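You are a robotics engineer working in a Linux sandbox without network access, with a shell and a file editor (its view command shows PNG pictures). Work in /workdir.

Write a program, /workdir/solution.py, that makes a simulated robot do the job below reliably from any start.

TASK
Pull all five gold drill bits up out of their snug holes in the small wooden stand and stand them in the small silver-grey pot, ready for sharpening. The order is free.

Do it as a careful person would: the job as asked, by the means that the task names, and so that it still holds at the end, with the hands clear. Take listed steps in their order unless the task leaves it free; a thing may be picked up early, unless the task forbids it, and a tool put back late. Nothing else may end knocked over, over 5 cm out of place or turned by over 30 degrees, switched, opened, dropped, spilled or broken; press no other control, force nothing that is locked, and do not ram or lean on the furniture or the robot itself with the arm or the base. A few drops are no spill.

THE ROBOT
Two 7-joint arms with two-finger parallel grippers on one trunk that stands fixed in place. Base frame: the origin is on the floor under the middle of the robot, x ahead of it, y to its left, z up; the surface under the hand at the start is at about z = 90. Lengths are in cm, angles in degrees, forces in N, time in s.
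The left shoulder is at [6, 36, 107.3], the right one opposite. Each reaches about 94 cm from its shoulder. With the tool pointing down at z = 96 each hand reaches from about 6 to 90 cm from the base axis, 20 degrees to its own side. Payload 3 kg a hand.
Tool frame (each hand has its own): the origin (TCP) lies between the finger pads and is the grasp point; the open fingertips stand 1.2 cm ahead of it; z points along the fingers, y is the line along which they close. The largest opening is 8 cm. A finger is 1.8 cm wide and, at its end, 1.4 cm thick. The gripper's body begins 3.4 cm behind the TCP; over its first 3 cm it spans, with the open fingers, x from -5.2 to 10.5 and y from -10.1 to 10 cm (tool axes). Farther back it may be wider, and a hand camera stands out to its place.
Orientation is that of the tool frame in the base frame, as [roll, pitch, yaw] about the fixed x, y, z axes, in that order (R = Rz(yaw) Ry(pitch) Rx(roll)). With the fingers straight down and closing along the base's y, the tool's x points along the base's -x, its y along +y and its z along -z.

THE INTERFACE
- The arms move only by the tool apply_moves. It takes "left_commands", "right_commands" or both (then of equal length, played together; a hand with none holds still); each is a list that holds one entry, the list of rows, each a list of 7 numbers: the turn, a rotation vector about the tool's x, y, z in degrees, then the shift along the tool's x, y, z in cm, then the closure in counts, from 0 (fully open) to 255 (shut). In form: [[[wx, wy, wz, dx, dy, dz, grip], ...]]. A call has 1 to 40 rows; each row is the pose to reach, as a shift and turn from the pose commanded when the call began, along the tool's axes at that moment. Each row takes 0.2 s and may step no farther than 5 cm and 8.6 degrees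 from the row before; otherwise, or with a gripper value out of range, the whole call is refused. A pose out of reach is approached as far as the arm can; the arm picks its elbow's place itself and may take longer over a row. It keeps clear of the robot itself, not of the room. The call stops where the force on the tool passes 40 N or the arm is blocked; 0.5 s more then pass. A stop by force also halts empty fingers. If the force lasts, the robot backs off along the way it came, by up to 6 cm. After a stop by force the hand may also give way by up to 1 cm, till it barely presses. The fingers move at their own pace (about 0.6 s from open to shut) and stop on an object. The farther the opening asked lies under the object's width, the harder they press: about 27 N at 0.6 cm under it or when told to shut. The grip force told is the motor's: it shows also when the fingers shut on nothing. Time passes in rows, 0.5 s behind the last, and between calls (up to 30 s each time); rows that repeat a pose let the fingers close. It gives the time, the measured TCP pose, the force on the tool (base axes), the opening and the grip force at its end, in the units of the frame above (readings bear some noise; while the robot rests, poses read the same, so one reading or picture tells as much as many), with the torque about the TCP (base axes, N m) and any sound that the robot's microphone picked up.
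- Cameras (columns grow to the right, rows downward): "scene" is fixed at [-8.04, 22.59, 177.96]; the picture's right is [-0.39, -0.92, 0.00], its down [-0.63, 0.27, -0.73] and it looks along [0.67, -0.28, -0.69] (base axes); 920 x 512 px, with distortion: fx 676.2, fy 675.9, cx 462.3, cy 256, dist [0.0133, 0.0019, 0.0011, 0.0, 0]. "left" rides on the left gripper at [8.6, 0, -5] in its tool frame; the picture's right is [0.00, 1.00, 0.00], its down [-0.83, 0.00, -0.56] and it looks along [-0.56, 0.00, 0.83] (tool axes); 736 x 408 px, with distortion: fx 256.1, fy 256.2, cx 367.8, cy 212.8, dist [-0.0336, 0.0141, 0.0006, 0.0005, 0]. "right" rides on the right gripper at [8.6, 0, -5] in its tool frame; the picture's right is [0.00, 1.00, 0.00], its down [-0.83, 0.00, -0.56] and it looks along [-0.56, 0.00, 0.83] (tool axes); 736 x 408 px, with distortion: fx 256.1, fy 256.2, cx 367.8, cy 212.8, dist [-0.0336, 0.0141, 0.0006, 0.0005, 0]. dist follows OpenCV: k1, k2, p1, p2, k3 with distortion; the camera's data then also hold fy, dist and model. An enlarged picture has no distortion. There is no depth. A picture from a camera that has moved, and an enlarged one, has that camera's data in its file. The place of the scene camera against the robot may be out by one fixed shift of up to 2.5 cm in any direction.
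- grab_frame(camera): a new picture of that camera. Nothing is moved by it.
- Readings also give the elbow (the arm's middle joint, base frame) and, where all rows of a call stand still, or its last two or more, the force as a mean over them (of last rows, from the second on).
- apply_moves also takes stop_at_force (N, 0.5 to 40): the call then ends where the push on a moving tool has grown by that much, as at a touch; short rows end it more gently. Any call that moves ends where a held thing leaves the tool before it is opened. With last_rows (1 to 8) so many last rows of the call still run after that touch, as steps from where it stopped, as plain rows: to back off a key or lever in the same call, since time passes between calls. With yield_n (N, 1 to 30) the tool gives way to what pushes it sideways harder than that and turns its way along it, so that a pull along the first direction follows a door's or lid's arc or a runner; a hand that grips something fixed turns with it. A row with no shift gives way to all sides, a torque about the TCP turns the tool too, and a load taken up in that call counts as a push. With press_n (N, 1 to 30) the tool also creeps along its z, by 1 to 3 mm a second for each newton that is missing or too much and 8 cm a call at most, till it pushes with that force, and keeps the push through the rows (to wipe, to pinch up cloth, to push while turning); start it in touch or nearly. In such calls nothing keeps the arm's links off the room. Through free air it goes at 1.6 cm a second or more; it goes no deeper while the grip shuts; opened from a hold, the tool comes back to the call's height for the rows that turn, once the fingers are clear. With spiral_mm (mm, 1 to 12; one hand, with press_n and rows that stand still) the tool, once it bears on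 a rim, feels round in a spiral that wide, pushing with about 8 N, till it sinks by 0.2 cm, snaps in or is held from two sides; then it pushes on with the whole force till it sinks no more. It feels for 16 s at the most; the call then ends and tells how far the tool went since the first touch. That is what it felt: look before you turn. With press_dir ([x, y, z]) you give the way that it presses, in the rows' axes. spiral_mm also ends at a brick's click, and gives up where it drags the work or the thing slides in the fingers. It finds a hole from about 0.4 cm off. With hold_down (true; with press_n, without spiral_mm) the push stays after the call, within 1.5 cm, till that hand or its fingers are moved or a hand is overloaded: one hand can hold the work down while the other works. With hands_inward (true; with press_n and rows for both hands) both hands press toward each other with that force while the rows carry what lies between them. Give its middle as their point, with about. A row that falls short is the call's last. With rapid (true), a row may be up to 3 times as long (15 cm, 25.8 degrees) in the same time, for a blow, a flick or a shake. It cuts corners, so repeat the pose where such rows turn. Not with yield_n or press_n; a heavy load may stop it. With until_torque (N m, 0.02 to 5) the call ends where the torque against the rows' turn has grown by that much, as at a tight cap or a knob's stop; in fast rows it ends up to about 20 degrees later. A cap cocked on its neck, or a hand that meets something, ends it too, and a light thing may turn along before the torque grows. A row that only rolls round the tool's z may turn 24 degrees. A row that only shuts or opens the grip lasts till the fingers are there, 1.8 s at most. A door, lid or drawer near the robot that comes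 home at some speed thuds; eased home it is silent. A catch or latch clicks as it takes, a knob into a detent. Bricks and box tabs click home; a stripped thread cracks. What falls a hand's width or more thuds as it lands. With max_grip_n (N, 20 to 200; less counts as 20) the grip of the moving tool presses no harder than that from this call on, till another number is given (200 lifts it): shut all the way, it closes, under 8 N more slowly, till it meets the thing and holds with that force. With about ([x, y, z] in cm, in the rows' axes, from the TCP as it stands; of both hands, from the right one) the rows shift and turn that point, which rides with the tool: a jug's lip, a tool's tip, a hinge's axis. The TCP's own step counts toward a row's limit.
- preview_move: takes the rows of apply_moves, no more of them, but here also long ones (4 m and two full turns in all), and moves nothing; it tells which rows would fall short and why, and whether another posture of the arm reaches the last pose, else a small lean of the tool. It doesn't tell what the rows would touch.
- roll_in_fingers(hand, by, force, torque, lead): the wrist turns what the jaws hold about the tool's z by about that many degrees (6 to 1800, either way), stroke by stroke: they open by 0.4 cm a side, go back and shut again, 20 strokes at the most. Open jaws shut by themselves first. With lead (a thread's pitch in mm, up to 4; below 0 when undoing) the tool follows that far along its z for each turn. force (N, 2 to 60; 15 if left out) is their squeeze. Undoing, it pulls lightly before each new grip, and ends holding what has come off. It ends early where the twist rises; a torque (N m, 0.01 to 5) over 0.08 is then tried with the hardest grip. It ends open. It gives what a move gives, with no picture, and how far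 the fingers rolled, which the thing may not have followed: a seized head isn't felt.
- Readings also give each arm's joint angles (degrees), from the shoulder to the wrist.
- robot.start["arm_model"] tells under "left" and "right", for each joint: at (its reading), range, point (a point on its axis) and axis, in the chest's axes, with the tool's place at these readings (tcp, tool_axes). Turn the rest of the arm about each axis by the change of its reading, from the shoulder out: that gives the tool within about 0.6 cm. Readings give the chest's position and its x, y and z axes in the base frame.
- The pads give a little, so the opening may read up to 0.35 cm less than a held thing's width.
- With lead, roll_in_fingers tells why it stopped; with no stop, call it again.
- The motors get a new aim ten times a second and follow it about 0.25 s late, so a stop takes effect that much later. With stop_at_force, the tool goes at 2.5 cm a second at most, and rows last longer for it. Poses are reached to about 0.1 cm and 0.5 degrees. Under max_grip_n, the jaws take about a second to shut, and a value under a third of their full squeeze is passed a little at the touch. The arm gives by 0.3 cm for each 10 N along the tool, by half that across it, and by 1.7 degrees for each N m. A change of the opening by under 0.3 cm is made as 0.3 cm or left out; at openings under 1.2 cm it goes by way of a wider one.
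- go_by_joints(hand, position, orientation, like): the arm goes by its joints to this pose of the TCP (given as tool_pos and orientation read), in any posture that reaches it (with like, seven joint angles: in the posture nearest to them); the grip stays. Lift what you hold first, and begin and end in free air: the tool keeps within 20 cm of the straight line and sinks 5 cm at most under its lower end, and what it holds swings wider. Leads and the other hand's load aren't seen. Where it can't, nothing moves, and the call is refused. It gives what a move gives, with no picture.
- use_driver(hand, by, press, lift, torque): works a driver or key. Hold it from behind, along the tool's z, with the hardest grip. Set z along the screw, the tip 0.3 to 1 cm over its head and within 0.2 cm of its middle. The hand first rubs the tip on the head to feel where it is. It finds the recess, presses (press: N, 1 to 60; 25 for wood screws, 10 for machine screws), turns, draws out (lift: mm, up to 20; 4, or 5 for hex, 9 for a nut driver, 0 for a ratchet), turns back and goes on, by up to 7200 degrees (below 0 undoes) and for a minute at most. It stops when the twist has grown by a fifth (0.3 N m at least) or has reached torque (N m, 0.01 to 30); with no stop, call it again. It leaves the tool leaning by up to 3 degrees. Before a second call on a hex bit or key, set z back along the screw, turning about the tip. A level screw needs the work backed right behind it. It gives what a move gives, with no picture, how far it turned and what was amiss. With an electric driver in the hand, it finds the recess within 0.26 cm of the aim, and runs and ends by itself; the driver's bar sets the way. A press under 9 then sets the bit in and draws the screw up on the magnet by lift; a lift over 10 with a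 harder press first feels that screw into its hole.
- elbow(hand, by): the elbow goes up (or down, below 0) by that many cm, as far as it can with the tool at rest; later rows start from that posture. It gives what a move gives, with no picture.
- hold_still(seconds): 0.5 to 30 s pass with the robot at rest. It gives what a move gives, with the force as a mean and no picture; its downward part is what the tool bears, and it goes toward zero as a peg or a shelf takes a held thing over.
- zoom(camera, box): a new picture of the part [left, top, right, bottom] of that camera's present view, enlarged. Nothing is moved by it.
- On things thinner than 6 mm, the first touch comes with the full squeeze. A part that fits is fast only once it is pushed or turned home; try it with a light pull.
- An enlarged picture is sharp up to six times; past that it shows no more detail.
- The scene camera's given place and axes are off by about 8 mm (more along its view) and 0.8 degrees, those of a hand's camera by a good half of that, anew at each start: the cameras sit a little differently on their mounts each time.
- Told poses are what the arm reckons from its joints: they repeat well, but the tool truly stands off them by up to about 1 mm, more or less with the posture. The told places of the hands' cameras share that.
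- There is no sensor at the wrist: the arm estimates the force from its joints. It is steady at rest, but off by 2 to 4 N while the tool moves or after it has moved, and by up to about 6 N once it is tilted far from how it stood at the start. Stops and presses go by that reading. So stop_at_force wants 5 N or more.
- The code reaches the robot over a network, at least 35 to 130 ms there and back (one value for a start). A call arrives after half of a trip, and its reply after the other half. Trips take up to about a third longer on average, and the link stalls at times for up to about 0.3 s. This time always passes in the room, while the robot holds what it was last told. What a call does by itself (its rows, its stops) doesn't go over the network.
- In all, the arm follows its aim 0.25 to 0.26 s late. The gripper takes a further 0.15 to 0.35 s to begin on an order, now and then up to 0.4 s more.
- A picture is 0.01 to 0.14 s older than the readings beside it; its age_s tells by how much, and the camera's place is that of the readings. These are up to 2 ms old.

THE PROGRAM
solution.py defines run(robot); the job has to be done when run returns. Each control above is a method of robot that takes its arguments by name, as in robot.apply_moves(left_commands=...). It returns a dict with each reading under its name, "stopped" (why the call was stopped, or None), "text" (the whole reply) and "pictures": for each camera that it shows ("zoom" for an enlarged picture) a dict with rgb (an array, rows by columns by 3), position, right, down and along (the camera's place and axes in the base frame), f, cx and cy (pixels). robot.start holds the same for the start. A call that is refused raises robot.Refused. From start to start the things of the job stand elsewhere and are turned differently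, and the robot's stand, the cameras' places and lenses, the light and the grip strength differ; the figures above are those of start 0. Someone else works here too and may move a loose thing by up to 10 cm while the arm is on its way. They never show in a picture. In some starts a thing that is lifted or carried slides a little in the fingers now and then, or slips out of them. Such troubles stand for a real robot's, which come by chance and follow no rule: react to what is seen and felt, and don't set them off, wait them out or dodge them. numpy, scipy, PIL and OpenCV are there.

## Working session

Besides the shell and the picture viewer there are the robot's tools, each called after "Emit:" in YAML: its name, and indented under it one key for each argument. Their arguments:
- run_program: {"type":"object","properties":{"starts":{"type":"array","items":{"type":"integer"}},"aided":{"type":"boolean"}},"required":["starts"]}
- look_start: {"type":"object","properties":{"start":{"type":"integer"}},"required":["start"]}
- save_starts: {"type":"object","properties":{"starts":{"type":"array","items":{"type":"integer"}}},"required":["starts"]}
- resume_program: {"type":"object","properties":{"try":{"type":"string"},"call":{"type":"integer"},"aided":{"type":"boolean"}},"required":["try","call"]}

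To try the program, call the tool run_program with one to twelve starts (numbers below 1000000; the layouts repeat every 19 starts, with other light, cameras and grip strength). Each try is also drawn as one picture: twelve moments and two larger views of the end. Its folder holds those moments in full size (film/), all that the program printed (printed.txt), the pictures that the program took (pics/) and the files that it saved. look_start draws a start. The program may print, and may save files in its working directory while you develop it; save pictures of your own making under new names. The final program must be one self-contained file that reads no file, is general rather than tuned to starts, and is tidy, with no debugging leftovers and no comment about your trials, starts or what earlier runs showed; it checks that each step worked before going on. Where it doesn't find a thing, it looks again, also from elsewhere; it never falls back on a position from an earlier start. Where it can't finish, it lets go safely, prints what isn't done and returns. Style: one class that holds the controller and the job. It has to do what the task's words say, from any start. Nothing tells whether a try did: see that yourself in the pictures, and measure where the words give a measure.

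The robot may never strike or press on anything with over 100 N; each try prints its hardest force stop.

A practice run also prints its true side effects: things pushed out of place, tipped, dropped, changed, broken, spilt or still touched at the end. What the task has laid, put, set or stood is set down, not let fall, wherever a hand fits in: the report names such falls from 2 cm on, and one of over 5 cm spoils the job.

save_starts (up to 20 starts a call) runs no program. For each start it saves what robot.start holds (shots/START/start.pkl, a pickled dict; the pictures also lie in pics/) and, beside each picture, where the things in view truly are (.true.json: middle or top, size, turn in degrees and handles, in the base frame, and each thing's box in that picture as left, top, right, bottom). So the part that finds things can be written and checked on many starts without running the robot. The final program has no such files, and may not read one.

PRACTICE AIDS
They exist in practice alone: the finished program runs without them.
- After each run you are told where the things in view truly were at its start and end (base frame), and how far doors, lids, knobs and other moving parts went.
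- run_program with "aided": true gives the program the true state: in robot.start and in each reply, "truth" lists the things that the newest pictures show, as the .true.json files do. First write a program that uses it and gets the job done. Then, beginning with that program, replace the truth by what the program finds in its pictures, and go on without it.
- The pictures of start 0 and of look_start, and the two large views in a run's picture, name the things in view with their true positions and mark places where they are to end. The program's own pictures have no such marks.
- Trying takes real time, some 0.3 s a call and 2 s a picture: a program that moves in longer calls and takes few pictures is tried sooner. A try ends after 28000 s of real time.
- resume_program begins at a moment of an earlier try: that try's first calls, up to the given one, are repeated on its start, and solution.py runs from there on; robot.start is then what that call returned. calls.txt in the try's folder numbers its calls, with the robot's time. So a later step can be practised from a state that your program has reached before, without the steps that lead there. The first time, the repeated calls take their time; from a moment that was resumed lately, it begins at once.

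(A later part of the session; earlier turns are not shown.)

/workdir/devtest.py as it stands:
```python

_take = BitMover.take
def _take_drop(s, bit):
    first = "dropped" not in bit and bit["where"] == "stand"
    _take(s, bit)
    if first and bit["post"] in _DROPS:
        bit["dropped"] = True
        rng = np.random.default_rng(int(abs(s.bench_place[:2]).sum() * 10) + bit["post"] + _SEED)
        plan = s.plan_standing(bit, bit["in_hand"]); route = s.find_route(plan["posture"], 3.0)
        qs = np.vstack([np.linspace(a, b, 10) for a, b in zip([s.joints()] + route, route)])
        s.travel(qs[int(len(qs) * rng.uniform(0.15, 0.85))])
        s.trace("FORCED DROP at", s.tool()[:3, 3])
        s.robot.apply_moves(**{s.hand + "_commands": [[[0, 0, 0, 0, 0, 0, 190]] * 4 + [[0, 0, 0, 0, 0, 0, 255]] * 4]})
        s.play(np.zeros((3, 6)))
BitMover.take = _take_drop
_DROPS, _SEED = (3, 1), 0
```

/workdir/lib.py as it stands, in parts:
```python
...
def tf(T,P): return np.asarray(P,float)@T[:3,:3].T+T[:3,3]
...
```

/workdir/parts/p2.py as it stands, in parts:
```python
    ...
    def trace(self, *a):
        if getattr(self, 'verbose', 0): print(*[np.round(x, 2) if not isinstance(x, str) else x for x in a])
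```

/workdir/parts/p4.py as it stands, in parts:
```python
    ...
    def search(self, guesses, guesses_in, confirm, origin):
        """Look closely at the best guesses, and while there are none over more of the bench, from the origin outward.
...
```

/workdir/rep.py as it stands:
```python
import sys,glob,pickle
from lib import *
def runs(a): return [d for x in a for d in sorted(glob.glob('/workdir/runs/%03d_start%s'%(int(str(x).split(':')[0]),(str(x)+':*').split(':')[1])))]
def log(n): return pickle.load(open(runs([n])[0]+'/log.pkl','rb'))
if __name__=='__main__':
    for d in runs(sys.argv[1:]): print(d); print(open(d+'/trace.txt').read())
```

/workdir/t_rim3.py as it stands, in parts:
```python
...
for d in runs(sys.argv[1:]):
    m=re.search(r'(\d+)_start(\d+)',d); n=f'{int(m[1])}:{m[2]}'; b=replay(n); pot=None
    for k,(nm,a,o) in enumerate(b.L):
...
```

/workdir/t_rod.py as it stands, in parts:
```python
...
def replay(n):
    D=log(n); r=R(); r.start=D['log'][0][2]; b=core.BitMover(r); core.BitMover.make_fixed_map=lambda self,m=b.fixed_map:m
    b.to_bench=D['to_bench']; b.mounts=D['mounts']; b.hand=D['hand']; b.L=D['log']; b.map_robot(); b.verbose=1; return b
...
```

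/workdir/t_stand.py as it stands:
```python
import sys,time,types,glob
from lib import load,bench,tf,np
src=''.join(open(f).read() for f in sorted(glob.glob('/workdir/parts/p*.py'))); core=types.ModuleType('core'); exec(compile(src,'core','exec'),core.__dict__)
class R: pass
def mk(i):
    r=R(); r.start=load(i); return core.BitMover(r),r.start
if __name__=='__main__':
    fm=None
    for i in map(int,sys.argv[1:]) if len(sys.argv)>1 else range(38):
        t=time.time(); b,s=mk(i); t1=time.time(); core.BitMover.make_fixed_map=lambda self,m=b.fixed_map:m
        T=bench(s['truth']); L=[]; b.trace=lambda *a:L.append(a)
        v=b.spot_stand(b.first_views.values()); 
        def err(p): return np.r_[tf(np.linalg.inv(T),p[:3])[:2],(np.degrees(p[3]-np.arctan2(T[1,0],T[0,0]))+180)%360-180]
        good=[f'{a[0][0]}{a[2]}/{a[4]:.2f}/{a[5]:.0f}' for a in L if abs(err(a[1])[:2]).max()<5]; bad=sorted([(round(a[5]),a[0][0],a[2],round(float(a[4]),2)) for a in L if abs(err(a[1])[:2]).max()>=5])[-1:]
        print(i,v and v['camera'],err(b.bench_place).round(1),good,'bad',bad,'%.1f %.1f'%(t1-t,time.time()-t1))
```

Emit:
run_program:
  starts: [19,26,23,28]
  aided: true

```text
start 19: the program ran to its end; ended at 618 s after 296 calls; force stops 0; side effects: none; picture: runs/020_start19/film.png
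truly, at the start (base frame, cm): drill bit middle [75.0, 18.0, 97.5], turned -90.0 degrees; brush pot middle [60.5, 29.8, 94.3], turned 162.0 degrees; drill bit middle [75.0, 21.0, 97.1], turned -90.0 degrees; drill bit middle [75.0, 24.0, 96.7], turned -90.0 degrees; drill bit middle [75.0, 27.0, 96.3], turned -90.0 degrees; drill bit middle [75.0, 30.0, 95.9], turned -90.0 degrees; sisal buffing wheel middle [45.0, 34.0, 106.0], turned to 0.0 degrees (shut 0.0, open 360.0); aluminum strip middle [67.8, -70.6, 90.1], turned -10.0 degrees; second strip end middle [66.5, -78.0, 90.1], turned to 0.0 degrees (shut 0.0, open 130.0); spray can middle [83.0, -37.0, 100.0], turned -90.0 degrees; buffing machine switch middle [36.4, 55.0, 95.2], turned to -0.0 degrees (shut 0.0, open 50.0); door knob middle [28.0, 35.0, 92.4], turned -90.0 degrees; oil bottle middle [75.0, -27.0, 98.5], turned -90.0 degrees; plain steel plate middle [30.0, 23.0, 90.5], turned -93.0 degrees; chuck guard middle [42.4, -4.9, 127.3], turned to 0.0 degrees (shut 0.0, open 100.0); cotton buffing wheel middle [45.0, 76.0, 106.0], turned to 0.0 degrees (shut 0.0, open 360.0)
truly, at the end (base frame, cm): drill bit middle [59.1, 30.4, 97.1], turned -162.0 degrees; brush pot middle [60.5, 29.8, 94.3], turned 162.0 degrees; drill bit middle [70.3, 28.3, 90.4], turned -176.0 degrees; drill bit middle [60.5, 28.8, 95.9], turned -83.0 degrees; drill bit middle [59.3, 29.0, 95.8], turned -135.0 degrees; drill bit middle [62.1, 30.1, 95.5], turned -146.0 degrees; sisal buffing wheel middle [45.0, 34.0, 106.0], turned to 0.0 degrees (shut 0.0, open 360.0); aluminum strip middle [67.8, -70.6, 90.1], turned -10.0 degrees; second strip end middle [66.5, -78.0, 90.1], turned to 0.0 degrees (shut 0.0, open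 130.0); compound box middle [70.0, 57.0, 92.0], turned -82.0 degrees; spray can middle [83.0, -37.0, 100.0], turned -90.0 degrees; cotton buffing wheel middle [45.0, 76.0, 106.0], turned to 0.0 degrees (shut 0.0, open 360.0); door knob middle [28.0, 35.0, 92.4], turned -90.0 degrees; oil bottle middle [75.0, -27.0, 98.5], turned -90.0 degrees; tape roll middle [81.1, 38.5, 154.2], turned -89.0 degrees
truly, parts that move: sisal buffing wheel turns from 0 (shut) to 360 (open) degrees: 0 at the start, 0 to 0 on the way, 0 at the end; second strip end turns from 0 (shut) to 130 (open) degrees: 0 at the start, 0 to 0 on the way, 0 at the end; buffing machine switch turns from 0 (shut) to 50 (open) degrees: -0 at the start, -0 to -0 on the way, -0 at the end; chuck guard turns from 0 (shut) to 100 (open) degrees: 0 at the start, 0 to 0 on the way, 0 at the end; cotton buffing wheel turns from 0 (shut) to 360 (open) degrees: 0 at the start, 0 to 0 on the way, 0 at the end; tapper crank turns from 0 (shut) to 360 (open) degrees: 0 at the start, 0 to 0 on the way, 0 at the end; tapper slider slides from 0 (shut) to 41 (open) mm: 0.4 at the start, 0.4 to 0.4 on the way, 0.4 at the end; tapper spindle slides from 0 (shut) to 12 (open) mm: 0 at the start, 0 to 0 on the way, 0 at the end
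Trouble: a bit slipped out of the fingers
Trouble: a bit slipped out of the fingers
Trouble: the fingers did not get the bit
Trouble: the fingers did not get the bit
Trouble: the fingers did not get the bit
Trouble: the fingers did not get the bit
Trouble: the fingers did not get the bit
Trouble: the fingers did not get the bit
Trouble: the fingers did not get the bit
Trouble: the fingers did not get the bit
Not done: the 9 mm bit was not found again.
t=618 cpu=206 calls=297

start 26: the program ran to its end; ended at 883 s after 436 calls; force stops 0; side effects: none; picture: runs/020_start26/film.png
truly, at the start (base frame, cm): drill bit middle [75.0, 8.0, 97.5], turned -90.0 degrees; brush pot middle [46.8, 13.7, 94.3], turned 53.0 degrees; drill bit middle [75.0, 11.0, 97.1], turned -90.0 degrees; drill bit middle [75.0, 14.0, 96.7], turned -90.0 degrees; drill bit middle [75.0, 17.0, 96.3], turned -90.0 degrees; drill bit middle [75.0, 20.0, 95.9], turned -90.0 degrees; tapper crank middle [43.0, -62.5, 120.0], turned to 0.0 degrees (shut 0.0, open 360.0); tapper spindle middle [43.0, -58.0, 115.1], slid to 0.0 (shut 0.0, open 1.2); tapper slider middle [42.0, -58.0, 115.6], slid to 0.04 (shut 0.0, open 4.1); sisal buffing wheel middle [45.0, 24.0, 106.0], turned to 0.0 degrees (shut 0.0, open 360.0); cotton buffing wheel middle [45.0, 66.0, 106.0], turned to 0.0 degrees (shut 0.0, open 360.0); compound box middle [70.0, 47.0, 92.0], turned -82.0 degrees; aluminum strip middle [67.8, -80.6, 90.1], turned -10.0 degrees; second strip end middle [66.5, -88.0, 90.1], turned to 0.0 degrees (shut 0.0, open 130.0); spray can middle [83.0, -47.0, 100.0], turned -90.0 degrees; tape roll middle [81.0, 42.6, 154.2], turned -90.0 degrees
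truly, at the end (base frame, cm): drill bit middle [47.9, 14.7, 97.1], turned 71.0 degrees; brush pot middle [46.8, 13.7, 94.3], turned 53.0 degrees; drill bit middle [71.3, 12.3, 96.3], turned -91.0 degrees; drill bit middle [46.8, 12.2, 96.3], turned -121.0 degrees; drill bit middle [62.0, 20.7, 90.3], turned -105.0 degrees; drill bit middle [48.3, 12.9, 95.5], turned -105.0 degrees; tapper crank middle [43.0, -62.5, 120.0], turned to 0.0 degrees (shut 0.0, open 360.0); tapper spindle middle [43.0, -58.0, 115.1], slid to 0.0 (shut 0.0, open 1.2); tapper slider middle [42.0, -58.0, 115.6], slid to 0.04 (shut 0.0, open 4.1); sisal buffing wheel middle [45.0, 24.0, 106.0], turned to 0.0 degrees (shut 0.0, open 360.0); drill press speed dial middle [50.0, -7.5, 143.0], turned to 0.0 degrees (shut 0.0, open 120.0); drill press chuck middle [45.0, -15.0, 125.9], turned to 0.0 degrees (shut 0.0, open 360.0); chuck guard middle [42.4, -14.9, 127.3], turned to 0.0 degrees (shut 0.0, open 100.0); drill press quill middle [45.0, -15.0, 136.0], slid to -0.0 (shut -0.1, open 6.2); aluminum strip middle [67.8, -80.6, 90.1], turned -10.0 degrees; tape roll middle [81.1, 28.4, 154.2], turned -89.0 degrees
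truly, parts that move: tapper crank turns from 0 (shut) to 360 (open) degrees: 0 at the start, 0 to 0 on the way, 0 at the end; tapper spindle slides from 0 (shut) to 12 (open) mm: 0 at the start, 0 to 0 on the way, 0 at the end; tapper slider slides from 0 (shut) to 41 (open) mm: 0.4 at the start, 0.4 to 0.4 on the way, 0.4 at the end; sisal buffing wheel turns from 0 (shut) to 360 (open) degrees: 0 at the start, 0 to 0 on the way, 0 at the end; cotton buffing wheel turns from 0 (shut) to 360 (open) degrees: 0 at the start, 0 to 0 on the way, 0 at the end; second strip end turns from 0 (shut) to 130 (open) degrees: 0 at the start, 0 to 0 on the way, 0 at the end; drill press speed dial turns from 0 (shut) to 120 (open) degrees: 0 at the start, 0 to 0 on the way, 0 at the end; drill press chuck turns from 0 (shut) to 360 (open) degrees: 0 at the start, 0 to 0 on the way, 0 at the end
Trouble: a bit slipped out of the fingers
Trouble: the fingers did not get the bit
Trouble: the fingers did not get the bit
Trouble: the fingers did not get the bit
Trouble: the fingers did not get the bit
Trouble: the fingers did not get the bit
Trouble: the fingers did not get the bit
Trouble: the fingers did not get the bit
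Trouble: the fingers did not get the bit
Trouble: a bit slipped out of the fingers
Trouble: the fingers did not get the bit
Trouble: the fingers did not get the bit
Trouble: the fingers did not get the bit
Trouble: the fingers did not get the bit
Trouble: the fingers did not get the bit
Trouble: the fingers did not get the bit
Trouble: the fingers did not get the bit
Trouble: the fingers did not get the bit
Not done: the 7 mm bit was not found again.
Not done: the 9 mm bit was not found again.
t=883 cpu=282 calls=437

start 23: the program ran to its end; ended at 347 s after 179 calls; force stops 0; side effects: none; picture: runs/020_start23/film.png
truly, at the start (base frame, cm): drill bit middle [51.6, -82.7, 97.5], turned -135.0 degrees; brush pot middle [29.8, -60.7, 94.3], turned 55.0 degrees; drill bit middle [53.8, -80.6, 97.1], turned -135.0 degrees; drill bit middle [55.9, -78.5, 96.7], turned -135.0 degrees; drill bit middle [58.0, -76.4, 96.3], turned -135.0 degrees; drill bit middle [60.1, -74.2, 95.9], turned -135.0 degrees; sisal buffing wheel middle [41.7, -50.2, 106.0], turned to 0.0 degrees (shut 0.0, open 360.0); cotton buffing wheel middle [71.4, -20.5, 106.0], turned to 0.0 degrees (shut 0.0, open 360.0); door knob middle [30.4, -37.5, 92.4], turned -135.0 degrees; buffing machine switch middle [50.5, -29.2, 95.2], turned to -0.0 degrees (shut 0.0, open 50.0); hex bar middle [66.5, -2.8, 90.9], turned -137.0 degrees; plain steel plate middle [23.3, -47.4, 90.5], turned -138.0 degrees; drill press speed dial middle [23.0, -76.0, 143.0], turned to 0.0 degrees (shut 0.0, open 120.0); chuck guard middle [12.3, -75.9, 127.3], turned to 0.0 degrees (shut 0.0, open 100.0); drill press chuck middle [14.2, -77.8, 125.9], turned to 0.0 degrees (shut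 0.0, open 360.0); wire wheel middle [87.0, -4.9, 106.0], turned to 0.0 degrees (shut 0.0, open 360.0)
truly, at the end (base frame, cm): drill bit middle [30.3, -59.3, 97.1], turned 108.0 degrees; brush pot middle [29.7, -60.7, 94.3], turned 56.0 degrees; drill bit middle [28.8, -61.8, 96.7], turned -7.0 degrees; drill bit middle [31.3, -60.0, 96.3], turned -82.0 degrees; drill bit middle [27.9, -60.0, 95.9], turned 125.0 degrees; drill bit middle [30.9, -61.9, 95.6], turned -94.0 degrees; sisal buffing wheel middle [41.7, -50.2, 106.0], turned to 0.0 degrees (shut 0.0, open 360.0); drill press speed dial middle [23.0, -76.0, 143.0], turned to 0.0 degrees (shut 0.0, open 120.0); drill press chuck middle [14.2, -77.8, 125.9], turned to 0.0 degrees (shut 0.0, open 360.0); cotton buffing wheel middle [71.4, -20.5, 106.0], turned to 0.0 degrees (shut 0.0, open 360.0); chuck guard middle [12.3, -75.9, 127.3], turned to 0.0 degrees (shut 0.0, open 100.0); drill press quill middle [14.2, -77.8, 136.0], slid to -0.0 (shut -0.1, open 6.2); hex bar middle [66.5, -2.8, 90.9], turned -137.0 degrees; buffing machine switch middle [50.5, -29.2, 95.2], turned to -0.0 degrees (shut 0.0, open 50.0); drill press switch middle [8.8, -72.4, 144.2], turned to -0.0 degrees (shut 0.0, open 50.0); wire wheel middle [87.0, -4.9, 106.0], turned to 0.0 degrees (shut 0.0, open 360.0)
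truly, parts that move: sisal buffing wheel turns from 0 (shut) to 360 (open) degrees: 0 at the start, 0 to 0 on the way, 0 at the end; cotton buffing wheel turns from 0 (shut) to 360 (open) degrees: 0 at the start, 0 to 0 on the way, 0 at the end; buffing machine switch turns from 0 (shut) to 50 (open) degrees: -0 at the start, -0 to -0 on the way, -0 at the end; drill press speed dial turns from 0 (shut) to 120 (open) degrees: 0 at the start, 0 to 0 on the way, 0 at the end; chuck guard turns from 0 (shut) to 100 (open) degrees: 0 at the start, 0 to 0 on the way, 0 at the end; drill press chuck turns from 0 (shut) to 360 (open) degrees: 0 at the start, 0 to 0 on the way, 0 at the end; wire wheel turns from 0 (shut) to 360 (open) degrees: 0 at the start, 0 to 0 on the way, 0 at the end; drill press quill slides from -1 (shut) to 62 (open) mm: -0 at the start, -0 to -0 on the way, -0 at the end
Trouble: a bit slipped out of the fingers
Trouble: a bit slipped out of the fingers
Done: all five bits stand in the pot.
t=347 cpu=65 calls=180

start 28: the program ran to its end; ended at 750 s after 368 calls; force stops 0; side effects: none; picture: runs/020_start28/film.png
truly, at the start (base frame, cm): drill bit middle [80.0, 23.0, 97.5], turned -90.0 degrees; brush pot middle [42.8, 22.3, 94.3], turned 82.0 degrees; drill bit middle [80.0, 26.0, 97.1], turned -90.0 degrees; drill bit middle [80.0, 29.0, 96.7], turned -90.0 degrees; drill bit middle [80.0, 32.0, 96.3], turned -90.0 degrees; drill bit middle [80.0, 35.0, 95.9], turned -90.0 degrees; chuck guard middle [47.4, 0.1, 127.3], turned to 0.0 degrees (shut 0.0, open 100.0); drill press chuck middle [50.0, 0.0, 125.9], turned to 0.0 degrees (shut 0.0, open 360.0); sisal buffing wheel middle [50.0, 39.0,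 106.0], turned to 0.0 degrees (shut 0.0, open 360.0); drill press quill middle [50.0, 0.0, 136.0], slid to -0.0 (shut -0.1, open 6.2); door knob middle [33.0, 40.0, 92.4], turned -90.0 degrees; buffing machine switch middle [41.4, 60.0, 95.2], turned to -0.0 degrees (shut 0.0, open 50.0); plain steel plate middle [35.0, 28.0, 90.5], turned -93.0 degrees; drilled steel plate middle [34.0, -23.0, 90.5], turned -93.0 degrees; cotton buffing wheel middle [50.0, 81.0, 106.0], turned to 0.0 degrees (shut 0.0, open 360.0); tapper slider middle [47.0, -43.0, 115.6], slid to 0.04 (shut 0.0, open 4.1)
truly, at the end (base frame, cm): drill bit middle [41.8, 21.1, 97.1], turned -166.0 degrees; brush pot middle [42.8, 22.3, 94.3], turned 82.0 degrees; drill bit middle [41.5, 22.8, 96.5], turned -168.0 degrees; drill bit middle [43.5, 23.6, 96.3], turned -63.0 degrees; drill bit middle [68.6, 36.4, 90.3], turned 78.0 degrees; drill bit middle [44.4, 21.9, 95.5], turned -108.0 degrees; sisal buffing wheel middle [50.0, 39.0, 106.0], turned to 0.0 degrees (shut 0.0, open 360.0); drill press chuck middle [50.0, 0.0, 125.9], turned to 0.0 degrees (shut 0.0, open 360.0); chuck guard middle [47.4, 0.1, 127.3], turned to 0.0 degrees (shut 0.0, open 100.0); drill press quill middle [50.0, 0.0, 136.0], slid to -0.0 (shut -0.1, open 6.2); tapper slider middle [47.0, -43.0, 115.6], slid to 0.04 (shut 0.0, open 4.1); tapper spindle middle [48.0, -43.0, 115.1], slid to 0.0 (shut 0.0, open 1.2); tapper crank middle [48.0, -47.5, 120.0], turned to 0.0 degrees (shut 0.0, open 360.0); plain steel plate middle [35.0, 28.0, 90.5], turned -93.0 degrees; door knob middle [33.0, 40.0, 92.4], turned -90.0 degrees; tape roll middle [86.1, 43.5, 154.2], turned -89.0 degrees
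truly, parts that move: chuck guard turns from 0 (shut) to 100 (open) degrees: 0 at the start, 0 to 0 on the way, 0 at the end; drill press chuck turns from 0 (shut) to 360 (open) degrees: 0 at the start, 0 to 0 on the way, 0 at the end; sisal buffing wheel turns from 0 (shut) to 360 (open) degrees: 0 at the start, 0 to 0 on the way, 0 at the end; drill press quill slides from -1 (shut) to 62 (open) mm: -0 at the start, -0 to -0 on the way, -0 at the end; buffing machine switch turns from 0 (shut) to 50 (open) degrees: -0 at the start, -0 to -0 on the way, -0 at the end; cotton buffing wheel turns from 0 (shut) to 360 (open) degrees: 0 at the start, 0 to 0 on the way, 0 at the end; tapper slider slides from 0 (shut) to 41 (open) mm: 0.4 at the start, 0.4 to 0.4 on the way, 0.4 at the end; tapper crank turns from 0 (shut) to 360 (open) degrees: 0 at the start, 0 to 0 on the way, 0 at the end
Trouble: a bit slipped out of the fingers
Trouble: the fingers did not get the bit
Trouble: the fingers did not get the bit
Trouble: the fingers did not get the bit
Trouble: the fingers did not get the bit
Trouble: the fingers did not get the bit
Trouble: the fingers did not get the bit
Trouble: the fingers did not get the bit
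Trouble: the fingers did not get the bit
Trouble: a bit slipped out of the fingers
Trouble: the fingers did not get the bit
Not done: the 7 mm bit was not found again.
t=750 cpu=200 calls=369
```

```bash
cd /workdir; cat > t_pick.py <<'E'
from t_rod import *
from rep import runs
import re
for d in runs(sys.argv[1:]):
    m=re.search(r'(\d+)_start(\d+)',d); n=f'{int(m[1])}:{m[2]}'; b=replay(n); print(n)
    for line in open(d+'/trace.txt'):
        w=line.split()
        if len(w)>2 and w[2] in('loose','FORCED','grip','back','slid'):
            k=int(w[0]); print(' ',re.sub(' +',' ',line.strip())[:150])
            if w[2]=='loose':
                for t in b.L[k][2]['truth']:
                    c=tf(b.to_bench,t['centre'])
                    if t['name']=='drill bit' and (c[2]<95 or (abs(c[0])>1 and c[0]>-9)): print('      true',c.round(1),t['tilt'],min(t['size']))
E
python t_pick.py 20 | head -150
```

```text
20:19
  19 34 grip 1.0 0.52 [0.3 1.2 1.8] [ 0.02 6.05 100.56]
  37 68 grip 1.0 0.7 [0. 0.7 0.9] [ 0.04 3. 101.03]
  40 74 FORCED DROP at [ -6.57 1.74 116.64]
  68 111 loose [ -9.63 0.66 90.23 -20.16 -2.85 90.35] [0.71 0.84 0.86] [0.9 0.76 0.67] [0.93]
      true [-14.8  -1.1  90.3] 90 0.7
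  74 137 grip 1.0 0.55 [-3.4 0.8 6.7] [-18.91 -2.44 91.2 ]
  93 173 grip 1.0 0.8 [-1.6 0. 3.2] [ 0.02 0.02 101.81]
  118 214 grip 1.0 0.89 [-0.8 0.8 2.7] [ 0.04 -2.98 102.57]
  120 218 FORCED DROP at [ -4.17 -2.71 112.11]
  131 234 loose [-3.88 -1.98 90.35 -5.3 10.64 90.45] [0.88 0.88 0.9 ] [0.56 0.19 0.84] [0.91]
      true [-4.7  4.3 90.4] 90 0.9
  137 263 grip 0.0 2.2 [-1.7 -0.1 1.7] [-5.35 9.36 96.62]
  148 278 loose [-4. -2.14 90.25 -5.21 10.5 90.45] [0.86 0.88 0.93] [0.23 0.12 0.53] [0.83]
      true [-4.7  4.3 90.4] 90 0.9
  152 305 grip 0.0 2.2 [-0.7 -0.9 0.9] [-5.26 9.23 96.84]
  163 323 loose [-3.89 -2.21 90.31 -5.24 10.42 90.46] [0.87 0.91 0.94] [0.27 0.41 0.89] [0.93]
      true [-4.7  4.3 90.4] 90 0.9
  168 343 grip 0.0 2.2 [-0.9 -0.4 1.3] [-5.28 9.14 96.73]
  179 356 loose [-4.04 -2.14 90.26 -5.24 10.51 90.46] [0.86 0.91 0.92] [0.87 0.29 0.03] [0.88]
      true [-4.7  4.3 90.4] 90 0.9
  183 381 grip 0.0 2.2 [-0.7 -1.4 1.8] [-5.29 9.22 96.73]
  200 403 loose [-3.9 -1.82 90.7 -5.34 10.8 90.45] [0.84 0.9 0.9 ] [0.09 0.93 0.99] [0.97]
      true [-4.7  4.3 90.4] 90 0.9
  206 432 grip 0.0 2.2 [-1.1 -0.3 2.7] [-5.36 9.58 96.66]
  217 446 loose [-3.97 -2.08 90.25 -5.28 10.55 90.45] [0.84 0.87 0.92] [0.45 0.05 0.46] [0.84]
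      true [-4.7  4.3 90.4] 90 0.9
  222 470 grip 0.0 2.2 [-2.2 0.4 2.1] [-5.29 9.24 96.67]
  235 487 loose [-3.78 -1.69 91.33 -5.38 10.88 90.45] [0.75 0.89 0.91] [0.3 0.74 0.97] [0.95]
      true [-4.7  4.3 90.4] 90 0.9
  242 519 grip 0.0 2.2 [-1.6 -1.9 2.2] [-5.37 9.55 96.7 ]
  255 534 loose [-4.1 -2.1 90.29 -5.26 10.55 90.45] [0.88 0.89 0.91] [0.91 0.18 0.25] [0.9]
      true [-4.7  4.3 90.4] 90 0.9
  260 563 grip 0.0 2.2 [-0.4 0.4 3.3] [-5.28 9.27 96.68]
  269 581 grip 1.0 1.0 [ 0.9 -0.5 1.2] [ 0.02 -6. 103.34]
20:23
  19 35 grip 1.0 0.6 [ 0.6 -0.8 -0.7] [ 0.03 5.96 100.47]
  39 70 grip 1.0 0.7 [-2.1 -0.2 0.9] [ 0.04 2.99 101.03]
  42 76 FORCED DROP at [-24.46 -0.3 114.47]
  54 93 loose [-23.15 -2.12 90.36 -17.09 -11.4 90.96] [0.82 0.87 0.91] [0.88 0.36 0.83] [0.97]
      true [-20.1  -6.8  90.3] 90 0.7
  60 114 grip 1.0 0.52 [-1.1 0.1 1.3] [-17.79 -10.32 91.53]
  79 152 grip 1.0 0.81 [-0.2 -0.9 0.8] [ 0.01 -0.05 101.84]
  99 189 grip 1.0 0.91 [-1.8 -0.6 0. ] [ -0. -3.02 102.5 ]
  101 195 FORCED DROP at [-10.58 -3.95 113.31]
  112 213 loose [-9.96 -3.39 91. -3.1 7.3 90.82] [0.83 0.91 0.92] [0.91 0.95 0.19] [1.01]
      true [-6.4  2.1 90.4] 90 0.9
  120 243 grip 1.0 0.73 [-0.1 -0.5 -1.2] [-5.39 3.81 91.48]
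  159 312 grip 1.0 0.99 [-1.4 1. -0.2] [ 0.05 -6.01 103.38]
20:26
  21 40 grip 1.0 0.59 [-1.3 -1.1 0.6] [ 0.02 6.02 100.47]
  41 74 grip 1.0 0.68 [-1.4 -1.8 -0.1] [ 0. 3. 101.01]
  43 79 FORCED DROP at [ -2.86 4.01 113.6 ]
  54 96 loose [-2.43 41.07 92.85 -1.35 30.12 94.34] [-0.03 0.51 0.77] [0.07 0.14 0.44] [0.35]
      true [-13.    6.7  90.3] 90 0.7
  62 108 loose [ -7.56 5.45 90.64 -18.37 7.93 90.35] [0.75 0.81 0.85] [0.9 0.68 0.7 ] [0.92]
      true [-13.    6.7  90.3] 90 0.7
  68 130 grip 0.0 1.99 [-1.1 -1.8 1.5] [-16.7 7.23 92.1 ]
  81 146 loose [ -7.47 5.42 90.18 -18.28 7.93 90.34] [0.8 0.88 0.89] [0.62 0.69 0.74] [0.94]
      true [-13.    6.7  90.3] 90 0.7
  86 168 grip 0.0 1.99 [-0.9 0.2 1.1] [-16.63 7.14 92.08]
  99 186 loose [ -7.58 5.36 90.34 -18.37 7.97 90.45] [0.81 0.84 0.88] [0.8 0.62 0.61] [0.93]
      true [-13.    6.7  90.3] 90 0.7
  103 204 grip 0.0 1.99 [ 0.2 -0.8 2. ] [-16.65 7.23 92.11]
  116 220 loose [ -7.49 5.47 90.2 -18.31 7.98 90.35] [0.81 0.87 0.87] [0.71 0.63 0.84] [0.96]
      true [-13.    6.7  90.3] 90 0.7
  120 240 grip 0.0 1.99 [-0.3 -1. 2.7] [-16.61 7.18 92.11]
  133 256 loose [ -7.49 5.38 90.35 -18.29 7.92 90.49] [0.82 0.82 0.88] [0.8 0.62 0.7 ] [0.94]
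      true [-13.    6.7  90.3] 90 0.7
  137 278 grip 0.0 1.99 [-1.9 -0.3 1.8] [-16.68 7.09 92.13]
  149 294 loose [ -7.63 5.31 90.35 -18.42 7.9 90.42] [0.79 0.85 0.86] [0.67 0.74 0.86] [0.95]
      true [-13.    6.7  90.3] 90 0.7
  154 316 grip 0.0 1.99 [-0.5 -0.3 1.5] [-16.84 7.13 92.12]
  167 333 loose [ -7.53 5.35 90.35 -18.34 7.89 90.45] [0.8 0.85 0.88] [0.62 0.79 0.83] [0.97]
      true [-13.    6.7  90.3] 90 0.7
  173 359 grip 0.0 1.99 [-2.7 -0.8 2.7] [-16.63 7.14 92.11]
  186 377 loose [ -7.53 5.38 90.34 -18.35 7.86 90.39] [0.76 0.83 0.86] [0.59 0.83 0.91] [0.94]
      true [-13.    6.7  90.3] 90 0.7
  192 406 grip 0.0 1.99 [-2.2 0.9 -0.7] [-16.66 7.13 92.1 ]
  200 421 grip 1.0 0.8 [-0.4 1.7 1.2] [ -0.02 -0.02 101.84]
  221 458 grip 1.0 0.87 [-1.5 1. -0.8] [ -0. -3.02 102.64]
  223 463 FORCED DROP at [ -3.42 -2.13 111.03]
  235 479 loose [ -7.15 5.2 90.45 -19.48 8.23 90.26] [0.63 0.66 0.7 ] [0.54 0.59 0.82] [0.75]
      true [-3.7 -1.7 96.3] 0 0.9
      true [-13.    6.7  90.3] 90 0.7
  241 502 grip 0.0 2.2 [-3.6 -0.2 -0.5] [-17.81 7.47 92.18]
  253 519 loose [ -7.13 5.25 90.45 -19.45 8.33 90.62] [0.64 0.72 0.73] [0.62 0.56 0.79] [0.8]
      true [-3.7 -1.7 96.3] 0 0.9
      true [-13.    6.7  90.3] 90 0.7
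  258 541 grip 0.0 2.19 [-0.6 0.4 -0.1] [-17.85 7.51 92.26]
  272 559 loose [ -7.12 5.32 90.45 -19.46 8.31 90.76] [0.64 0.72 0.73] [0.63 0.5 0.82] [0.79]
      true [-3.7 -1.7 96.3] 0 0.9
      true [-13.    6.7  90.3] 90 0.7
  277 583 grip 0.0 2.2 [-1.6 1.3 2. ] [-17.83 7.47 92.27]
  289 600 loose [ -7.09 5.17 90.42 -19.42 8.23 90.45] [0.63 0.69 0.74] [0.58 0.7 0.72] [0.78]
      true [-3.7 -1.7 96.3] 0 0.9
      true [-13.    6.7  90.3] 90 0.7
  296 624 grip 0.0 2.2 [-3.8 -0.7 0.9] [-17.79 7.45 92.22]
  309 642 loose [ -7.06 5.24 90.25 -19.37 8.34 90.45] [0.61 0.72 0.74] [0.61 0.81 0.68] [0.8]
      true [-3.7 -1.7 96.3] 0 0.9
      true [-13.    6.7  90.3] 90 0.7
  314 661 grip 0.0 2.19 [-1.4 1.6 2.8] [-17.8 7.53 92.24]
  326 677 loose [ -7.12 5.22 90.35 -19.45 8.25 90.45] [0.69 0.71 0.72] [0.55 0.71 0.67] [0.79]
      true [-3.7 -1.7 96.3] 0 0.9
      true [-13.    6.7  90.3] 90 0.7
  331 694 grip 0.0 2.19 [-1.6 -0.6 3.9] [-17.82 7.36 92.25]
  343 710 loose [ -7.22 5.26 90.46 -19.53 8.39 90.45] [0.63 0.72 0.72] [0.55 0.83 0.68] [0.79]
      true [-3.7 -1.7 96.3] 0 0.9
      true [-13.    6.7  90.3] 90 0.7
  349 731 grip 1.0 0.0 [-1.8 -0.9 1.2] [-17.91 7.65 91.99]
  361 748 loose [-5.46 -9.92 90.45 -3.8 -1.26 99.59] [0.11 0.14 1. ] [ 0.53 -0.04 -0.03] [0.43]
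      true [-3.7 -1.7 96.3] 0 0.9
      true [-13.    6.8  90.3] 90 0.7
  379 777 loose [ -4. -30.2 93.25 -3.57 -17.57 92.05] [-0.07 0.57 0.63] [0. 0.06 0.7 ] [0.34]
      true [-3.7 -1.7 96.3] 0 0.9
  388 792 loose [ 0.68 -24.87 101.79 -2.92 -33.68 93.38] [-0.03 0.1 0.71] [ 0.96 -0.03 0.36] [0.33]
  400 809 loose [ -7.13 5.25 90.43 -19.39 8.58 90.26] [0.67 0.68 0.74] [0.76 0.74 0.61] [0.8]
      true [-3.7 -1.7 96.3] 0 0.9
      true [-13.    6.8  90.3] 90 0.7
  405 831 grip 0.0 2.2 [-1.5 -0.6 1.9] [-17.78 7.76 92.27]
  413 846 grip 1.0 1.01 [-0.8 0.1 -0.4] [ 0.05 -5.98 103.38]
20:28
  21 39 grip 1.0 0.6 [ 0.7 -0.8 -0.8] [ 0. 6.01 100.44]
  43 78 grip 1.0 0.7 [ 1.3 1. -2.3] [ -0.06 2.98 100.97]
  45 82 FORCED DROP at [ -2.43 3.9 109.26]
  56 97 loose [ -6.02 6.32 90.28 -16.91 8.48 90.36] [0.8 0.89 0.9 ] [0.89 0.86 0.71] [1.01]
      true [-11.4   7.4  90.3] 90 0.7
  60 116 grip 0.0 2.0 [-1.7 1.4 -0.2] [-15.27 7.66 92.22]
  71 131 loose [ -5.96 6.29 90.26 -16.85 8.45 90.35] [0.8 0.89 0.89] [0.82 0.67 0.76] [0.98]
      true [-11.4   7.4  90.3] 90 0.7
  76 149 grip 0.0 2.0 [-0.7 -0.3 -0.3] [-15.18 7.75 92.22]
  87 165 loose [ -6.07 6.27 90.17 -16.96 8.45 90.33] [0.83 0.85 0.88] [0.71 0.69 0.85] [0.97]
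      true [-11.4   7.4  90.3] 90 0.7
  93 186 grip 0.0 2.0 [-0.8 0.3 -1.9] [-15.68 8.02 91.85]
  114 221 loose [ -5.79 6.32 90.21 -16.68 8.47 90.35] [0.82 0.87 0.89] [0.71 0.85 0.83] [0.99]
      true [-11.4   7.4  90.3] 90 0.7
  120 244 grip 0.0 2.0 [-0.4 1.1 -0.8] [-15.45 7.94 91.89]
  136 274 loose [ -6.11 -26.77 99.53 -4.12 -35.78 93.35] [-0.14 -0.12 0.67] [0.67 0.14 0.22] [0.21]
      true [-11.4   7.4  90.3] 90 0.7
  144 286 loose [ -6.07 6.34 90.35 -16.97 8.44 90.23] [0.84 0.86 0.87] [0.87 0.88 0.75] [1.01]
      true [-11.4   7.4  90.3] 90 0.7
  149 312 grip 0.0 2.0 [-0.1 0.8 -2.6] [-15.71 8.02 91.85]
  175 352 loose [-21.54 28.67 95.02 -21.69 20.18 102.17] [-0.07 -0.02 0.43] [ 0.15 0.72 -0. ] [0.19]
      true [-11.4   7.4  90.3] 90 0.7
  181 361 loose [ -6.06 6.32 90.16 -16.95 8.46 90.36] [0.79 0.89 0.9 ] [0.95 0.81 0.7 ] [1.01]
      true [-11.4   7.4  90.3] 90 0.7
  186 384 grip 0.0 2.0 [-0.9 0.8 -1.4] [-15.69 8.04 91.85]
  202 412 loose [ 1.62 -27.8 95.45 -2.1 -37.61 91.84] [-0.09 -0.02 0.43] [ 0.71 0.01 -0.01] [0.17]
      true [-11.4   7.4  90.3] 90 0.7
  209 424 loose [ -6.05 6.24 90.21 -16.93 8.41 90.35] [0.8 0.89 0.89] [0.82 0.77 0.89] [1.02]
```

```bash
cd /workdir; python rep.py 20:26 | awk '$1>=349 && $1<=362' | cut -c1-150; python rep.py 20:19 | awk '$1>=131 && $1<=137' | cut -c1-150; python - <<'E'
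from rep import *
L=log('20:26')['log']; print([k for k in list(range(223,236))+list(range(349,362)) if L[k][0]=='grab_frame'])
E
```

```text
349 731 grip 1.0 0.0 [-1.8 -0.9  1.2] [-17.91   7.65  91.99]
352 736 look 0.18 [-10.11   5.85 108.93]
354 738 look 0.17 [-11.45  -1.05 102.98]
356 740 look 0.47 [ -7.53  -6.54 103.37]
359 745 look 0.34 [ -8.09  -5.62 102.51]
361 748 loose [-5.46 -9.92 90.45 -3.8  -1.26 99.59] [0.11 0.14 1.  ] [ 0.53 -0.04 -0.03] [0.43]
361 748 look 1.59 [-55.77   0.11 104.7 ]
131 234 loose [-3.88 -1.98 90.35 -5.3  10.64 90.45] [0.88 0.88 0.9 ] [0.56 0.19 0.84] [0.91]
131 234 plan [-11.4    0.     0.84] 10.22 11.52 [-1.75  1.4   4.02 -3.72 -0.94  0.83]
131 234 plan [11.4   0.    0.84] 10.89 9.9 [ 1.82 -0.23 -1.23 -2.51 -0.75  2.62]
131 234 plan [-10.1    0.     0.83] 11.92 10.6 [ 2.16  0.16 -0.65 -2.5   2.54  3.61]
131 234 plan [10.1   0.    0.83] 12.17 8.88 [-1.35  2.23 -3.87 -1.52 -1.01  1.46]
131 234 plan [-10.83   0.     3.33] 16.16 4.44 [-1.36  0.75 -1.26 -0.65  2.24 -3.16]
131 234 plan [10.83  0.    3.33] 16.37 4.27 [-1.61  0.91 -0.25 -0.3  -1.14 -1.19]
131 234 plan [-10.87   0.    -1.66] 9.02 17.88 [-0.96 -1.18  2.99 -0.68 -0.78 -0.03]
131 234 plan [10.87  0.   -1.66] 9.52 52.49 [-1.48 -0.84  3.77  2.    2.52 -0.52]
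131 234 plan [-8.5   0.    0.82] 14.44 10.74 [ 2.55  0.3  -1.3  -2.32  2.1   4.51]
131 234 plan [8.5  0.   0.82] 14.3 41.29 [ 0.8   1.48 -3.22 -0.7  -1.16  0.4 ]
137 263 grip 0.0 2.2 [-1.7 -0.1  1.7] [-5.35  9.36 96.62]
[228, 230, 233, 235, 354, 356, 359, 361]
```

```bash
cd /workdir; ls; wc -l parts/*.py; cat build.sh; cat parts/p0.py
```

```text
__pycache__
armmodel.py
build.sh
cams.py
det.py
devtail.py
devtest.py
ed.py
handviews.pkl
lib.py
mk_rimcrops.py
mk_rimset.py
moved.py
ov1.py
ov2.py
ov3.py
overlay.py
parts
parts_old1
phys0.pkl
pics
plan_dev.py
potfit.py
pv.py
rep.py
rimcrops.pkl
rimset.pkl
runs
shots
sm.py
solution.py
standfit.py
start0
summ.py
summ2.py
survey0.pkl
survey1.pkl
t_first.py
t_flat.py
t_loose.py
t_low.py
t_park.py
t_pick.py
t_plan.py
t_pot.py
t_ref.py
t_ref2.py
t_ref3.py
t_ref4.py
t_ref5.py
t_rim.py
t_rim2.py
t_rim3.py
t_rod.py
t_stand.py
tr.py
tri.py
  152 parts/p0.py
  183 parts/p1.py
  412 parts/p2.py
  226 parts/p3.py
  502 parts/p4.py
 1475 total
cd /workdir; cat parts/p*.py > solution.py; if [ "$1" != final ]; then cat devtail.py >> solution.py; fi; python -m py_compile solution.py
if [ "$1" = test ]; then cat devtest.py >> solution.py; fi
"""Pull five drill bits out of their wooden stand and stand them in the small grey pot.

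All work is done in the bench frame, which the cameras tie to the screwed-down stand:
x points to the wall, y along the row of posts toward the small bores, z up from the floor.
Lengths are in cm, angles in radians, poses are 4 x 4 matrices.
"""
from contextlib import suppress

import cv2
import numpy as np
from scipy.ndimage import map_coordinates, maximum_filter
from scipy.optimize import least_squares
from scipy.sparse.csgraph import dijkstra
from scipy.spatial.distance import cdist
from scipy.spatial.transform import Rotation

HANDS = ("left", "right")
UP = np.array([0.0, 0.0, 1.0])
BENCH_TOP = 90.0
BIT_COUNT = 5
SHANK = 0.38  # the share of a bit's length, from its foot, that is dark

# The stand: a plank with a row of bored posts.
PLANK = np.array([-2.5, 2.5, -8.0, 14.0, BENCH_TOP, 90.8])
POSTS = np.arange(-6.0, 13.0, 3.0)
BORES = np.linspace(1.0, 0.4, 7)
POST_RADIUS, POST_TOP = 1.4, 94.8
STAND_MARKS = np.array([[x, y, z] for x in (-1.5, 1.5) for y in (-7, 3, 13) for z in (96, 103)])

# The pot: a thin tapered wall with a bright rim.
RIM_RADIUS, RIM_HEIGHT = 2.9, 98.42
POT_FLOOR, FLOOR_RADIUS, MOUTH_RADIUS = 90.4, 2.2, 2.7

# What is built in round the stand. Boxes are (x0, x1, y0, y1, z0, z1).
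FIXED_BOXES = [
    (-52, 19, -130, 130, 60, BENCH_TOP), (19, 40, -130, 130, 60, 200),       # bench, wall
    (-2.5, 19, -16, 130, 149.5, 200), (4, 19, -6, -4, 141, 150),             # shelf
    (-41, -3, -40, -18, 90, 93), (-39, -19, -39, -19, 106, 109),             # drill press
    (-26.5, -24, -38, -20, 109, 111.5), (-19, -6, -33.5, -24.5, 102, 109),
    (-37, -4, -35.5, -22.5, 134.5, 152), (-37.5, 9, -37, -21, 151, 162),
    (-27, -23, -23, -20, 141, 145), (-41, -36, -31, -27, 141, 147),
    (-39, -21, 22, 40, 90, 91), (-37, -23, 24, 38, 91, 100),                 # buffing machine
    (-38, -35, 25, 37, 105, 112), (-40, -37, 30, 32, 93.5, 97),
    (-50, -40, -5, 3, 90, 91), (-12, 2, 26, 40, 90, 94),                     # low things on the bench
    (-38, 19, -130, -38, 90, 200), (-45, -15, -84, -62, 90, 130),            # all that lies behind the drill press
    tuple(PLANK), (-POST_RADIUS, POST_RADIUS, -7.4, 13.4, 90, POST_TOP)]     # the stand
# Cylinders are (axis, middle, radius, half length).
FIXED_CYLINDERS = [
    (1, (-30, 10, 106), 7.5, 1.25), (1, (-30, 10, 106), 2.6, 1.75),          # buffing machine
    (1, (-30, 31, 106), 0.85, 21), (1, (-30, 31, 106), 6.6, 7.6),
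    (1, (-30, 31, 106), 5.3, 9), (1, (-30, 52, 106), 7.5, 1.5),
    (2, (-10.5, -29, 114), 3.1, 21), (2, (2.5, -29, 142), 6.5, 10),          # drill press
    (2, (-30, -29, 127), 6.8, 8), (2, (-47, 11, 92.4), 2.4, 2.4)]
# Rods are (one end, other end, radius).
FIXED_RODS = [((-23, 30, 94), (17, 23.5, 107), 0.8), ((-30, -29, 113), (-30, -29, 120), 0.5)]

# The distance map has cells of 1 cm and holds distances up to FAR.
MAP_ORIGIN, MAP_SHAPE, FAR = np.array([-105, -110, 70]), (131, 201, 115), 13.0

# About how far each joint moves the arm's outer parts for each radian.
LEVERS = np.array([60, 60, 45, 45, 22, 25, 14])

HOPELESS = 25.0     # a plan that costs more is not carried out
MOST_TRIES = 9      # for each bit
LAST_STRETCH = 1.0  # the part of the way down to a lying bit that is made by feel
MOST_SHORT = 4.4    # a bit is never let go with its foot higher over the pot's floor


def unit(v):
    return v / np.maximum(np.linalg.norm(v, axis=-1, keepdims=True), 1e-9)


def circle(count):
    angle = np.arange(count) * 2 * np.pi / count
    return np.stack([np.cos(angle), np.sin(angle), 0 * angle], 1)


def pose_of(axes, position):
    pose = np.zeros(np.broadcast_shapes(np.shape(axes)[:-2], np.shape(position)[:-1]) + (4, 4))
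    pose[..., :3, :3], pose[..., :3, 3], pose[..., 3, 3] = axes, position, 1
    return pose


def turn(vector):
    return Rotation.from_rotvec(vector).as_matrix()


def apply(pose, points):
    """Points (k, 3) carried by one pose, or by each of a stack of poses."""
    return np.asarray(points, float) @ np.swapaxes(pose[..., :3, :3], -1, -2) + pose[..., None, :3, 3]


def shifted(pose, by):
    return pose_of(pose[..., :3, :3], pose[..., :3, 3] + by)


def rod_frame(foot, axis, side):
    """A frame at a rod's foot with z along the rod and y toward the given side."""
    across = unit(np.cross(side, axis))
    return pose_of(np.stack(np.broadcast_arrays(across, np.cross(axis, across), axis), -1), foot)


def rod_distance(points, start, end):
    along = end - start
    share = np.clip(((points - start) * along).sum(-1) / (along * along).sum(-1), 0, 1)
    return np.linalg.norm(points - start - share[..., None] * along, axis=-1)


def sample(image, pixels, outside=0.0):
    return map_coordinates(image, [pixels[..., 1], pixels[..., 0]], order=1, cval=outside)


def peaks(score, spacing, count):
    """Indices of the highest local maxima of an array."""
    found = np.argwhere(score == maximum_filter(score, spacing))
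    return found[np.argsort(-score[tuple(found.T)])[:count]]


def bit_length(diameter):
    return 5.5 + 8 * diameter


class Trouble(Exception):
    """A step did not work out."""


class Refusal(Trouble):
    """The robot did not take a call."""


class Slip(Trouble):
    """The held bit has left the fingers."""


class BitMover:
    """The controller and the job."""

    def __init__(self, robot):
        self.robot = robot
        self.reading = dict(robot.start)
        self.random = np.random.default_rng(1)
        self.bench_place, self.to_bench = np.zeros(4), np.eye(4)
        self.mounts = {name: np.zeros(6) for name in HANDS + ("scene",)}
        self.first_views = {name: self.make_view(name, picture) for name, picture in robot.start["pictures"].items()}
        self.arms = {hand: self.make_arm(hand) for hand in HANDS}
        self.hand = HANDS[0]
        self.grip = {hand: 0 for hand in HANDS}
        self.bits = []
        self.held = None
        self.pot = None
        self.fixed_map = self.room_map = self.map = self.make_fixed_map()
```

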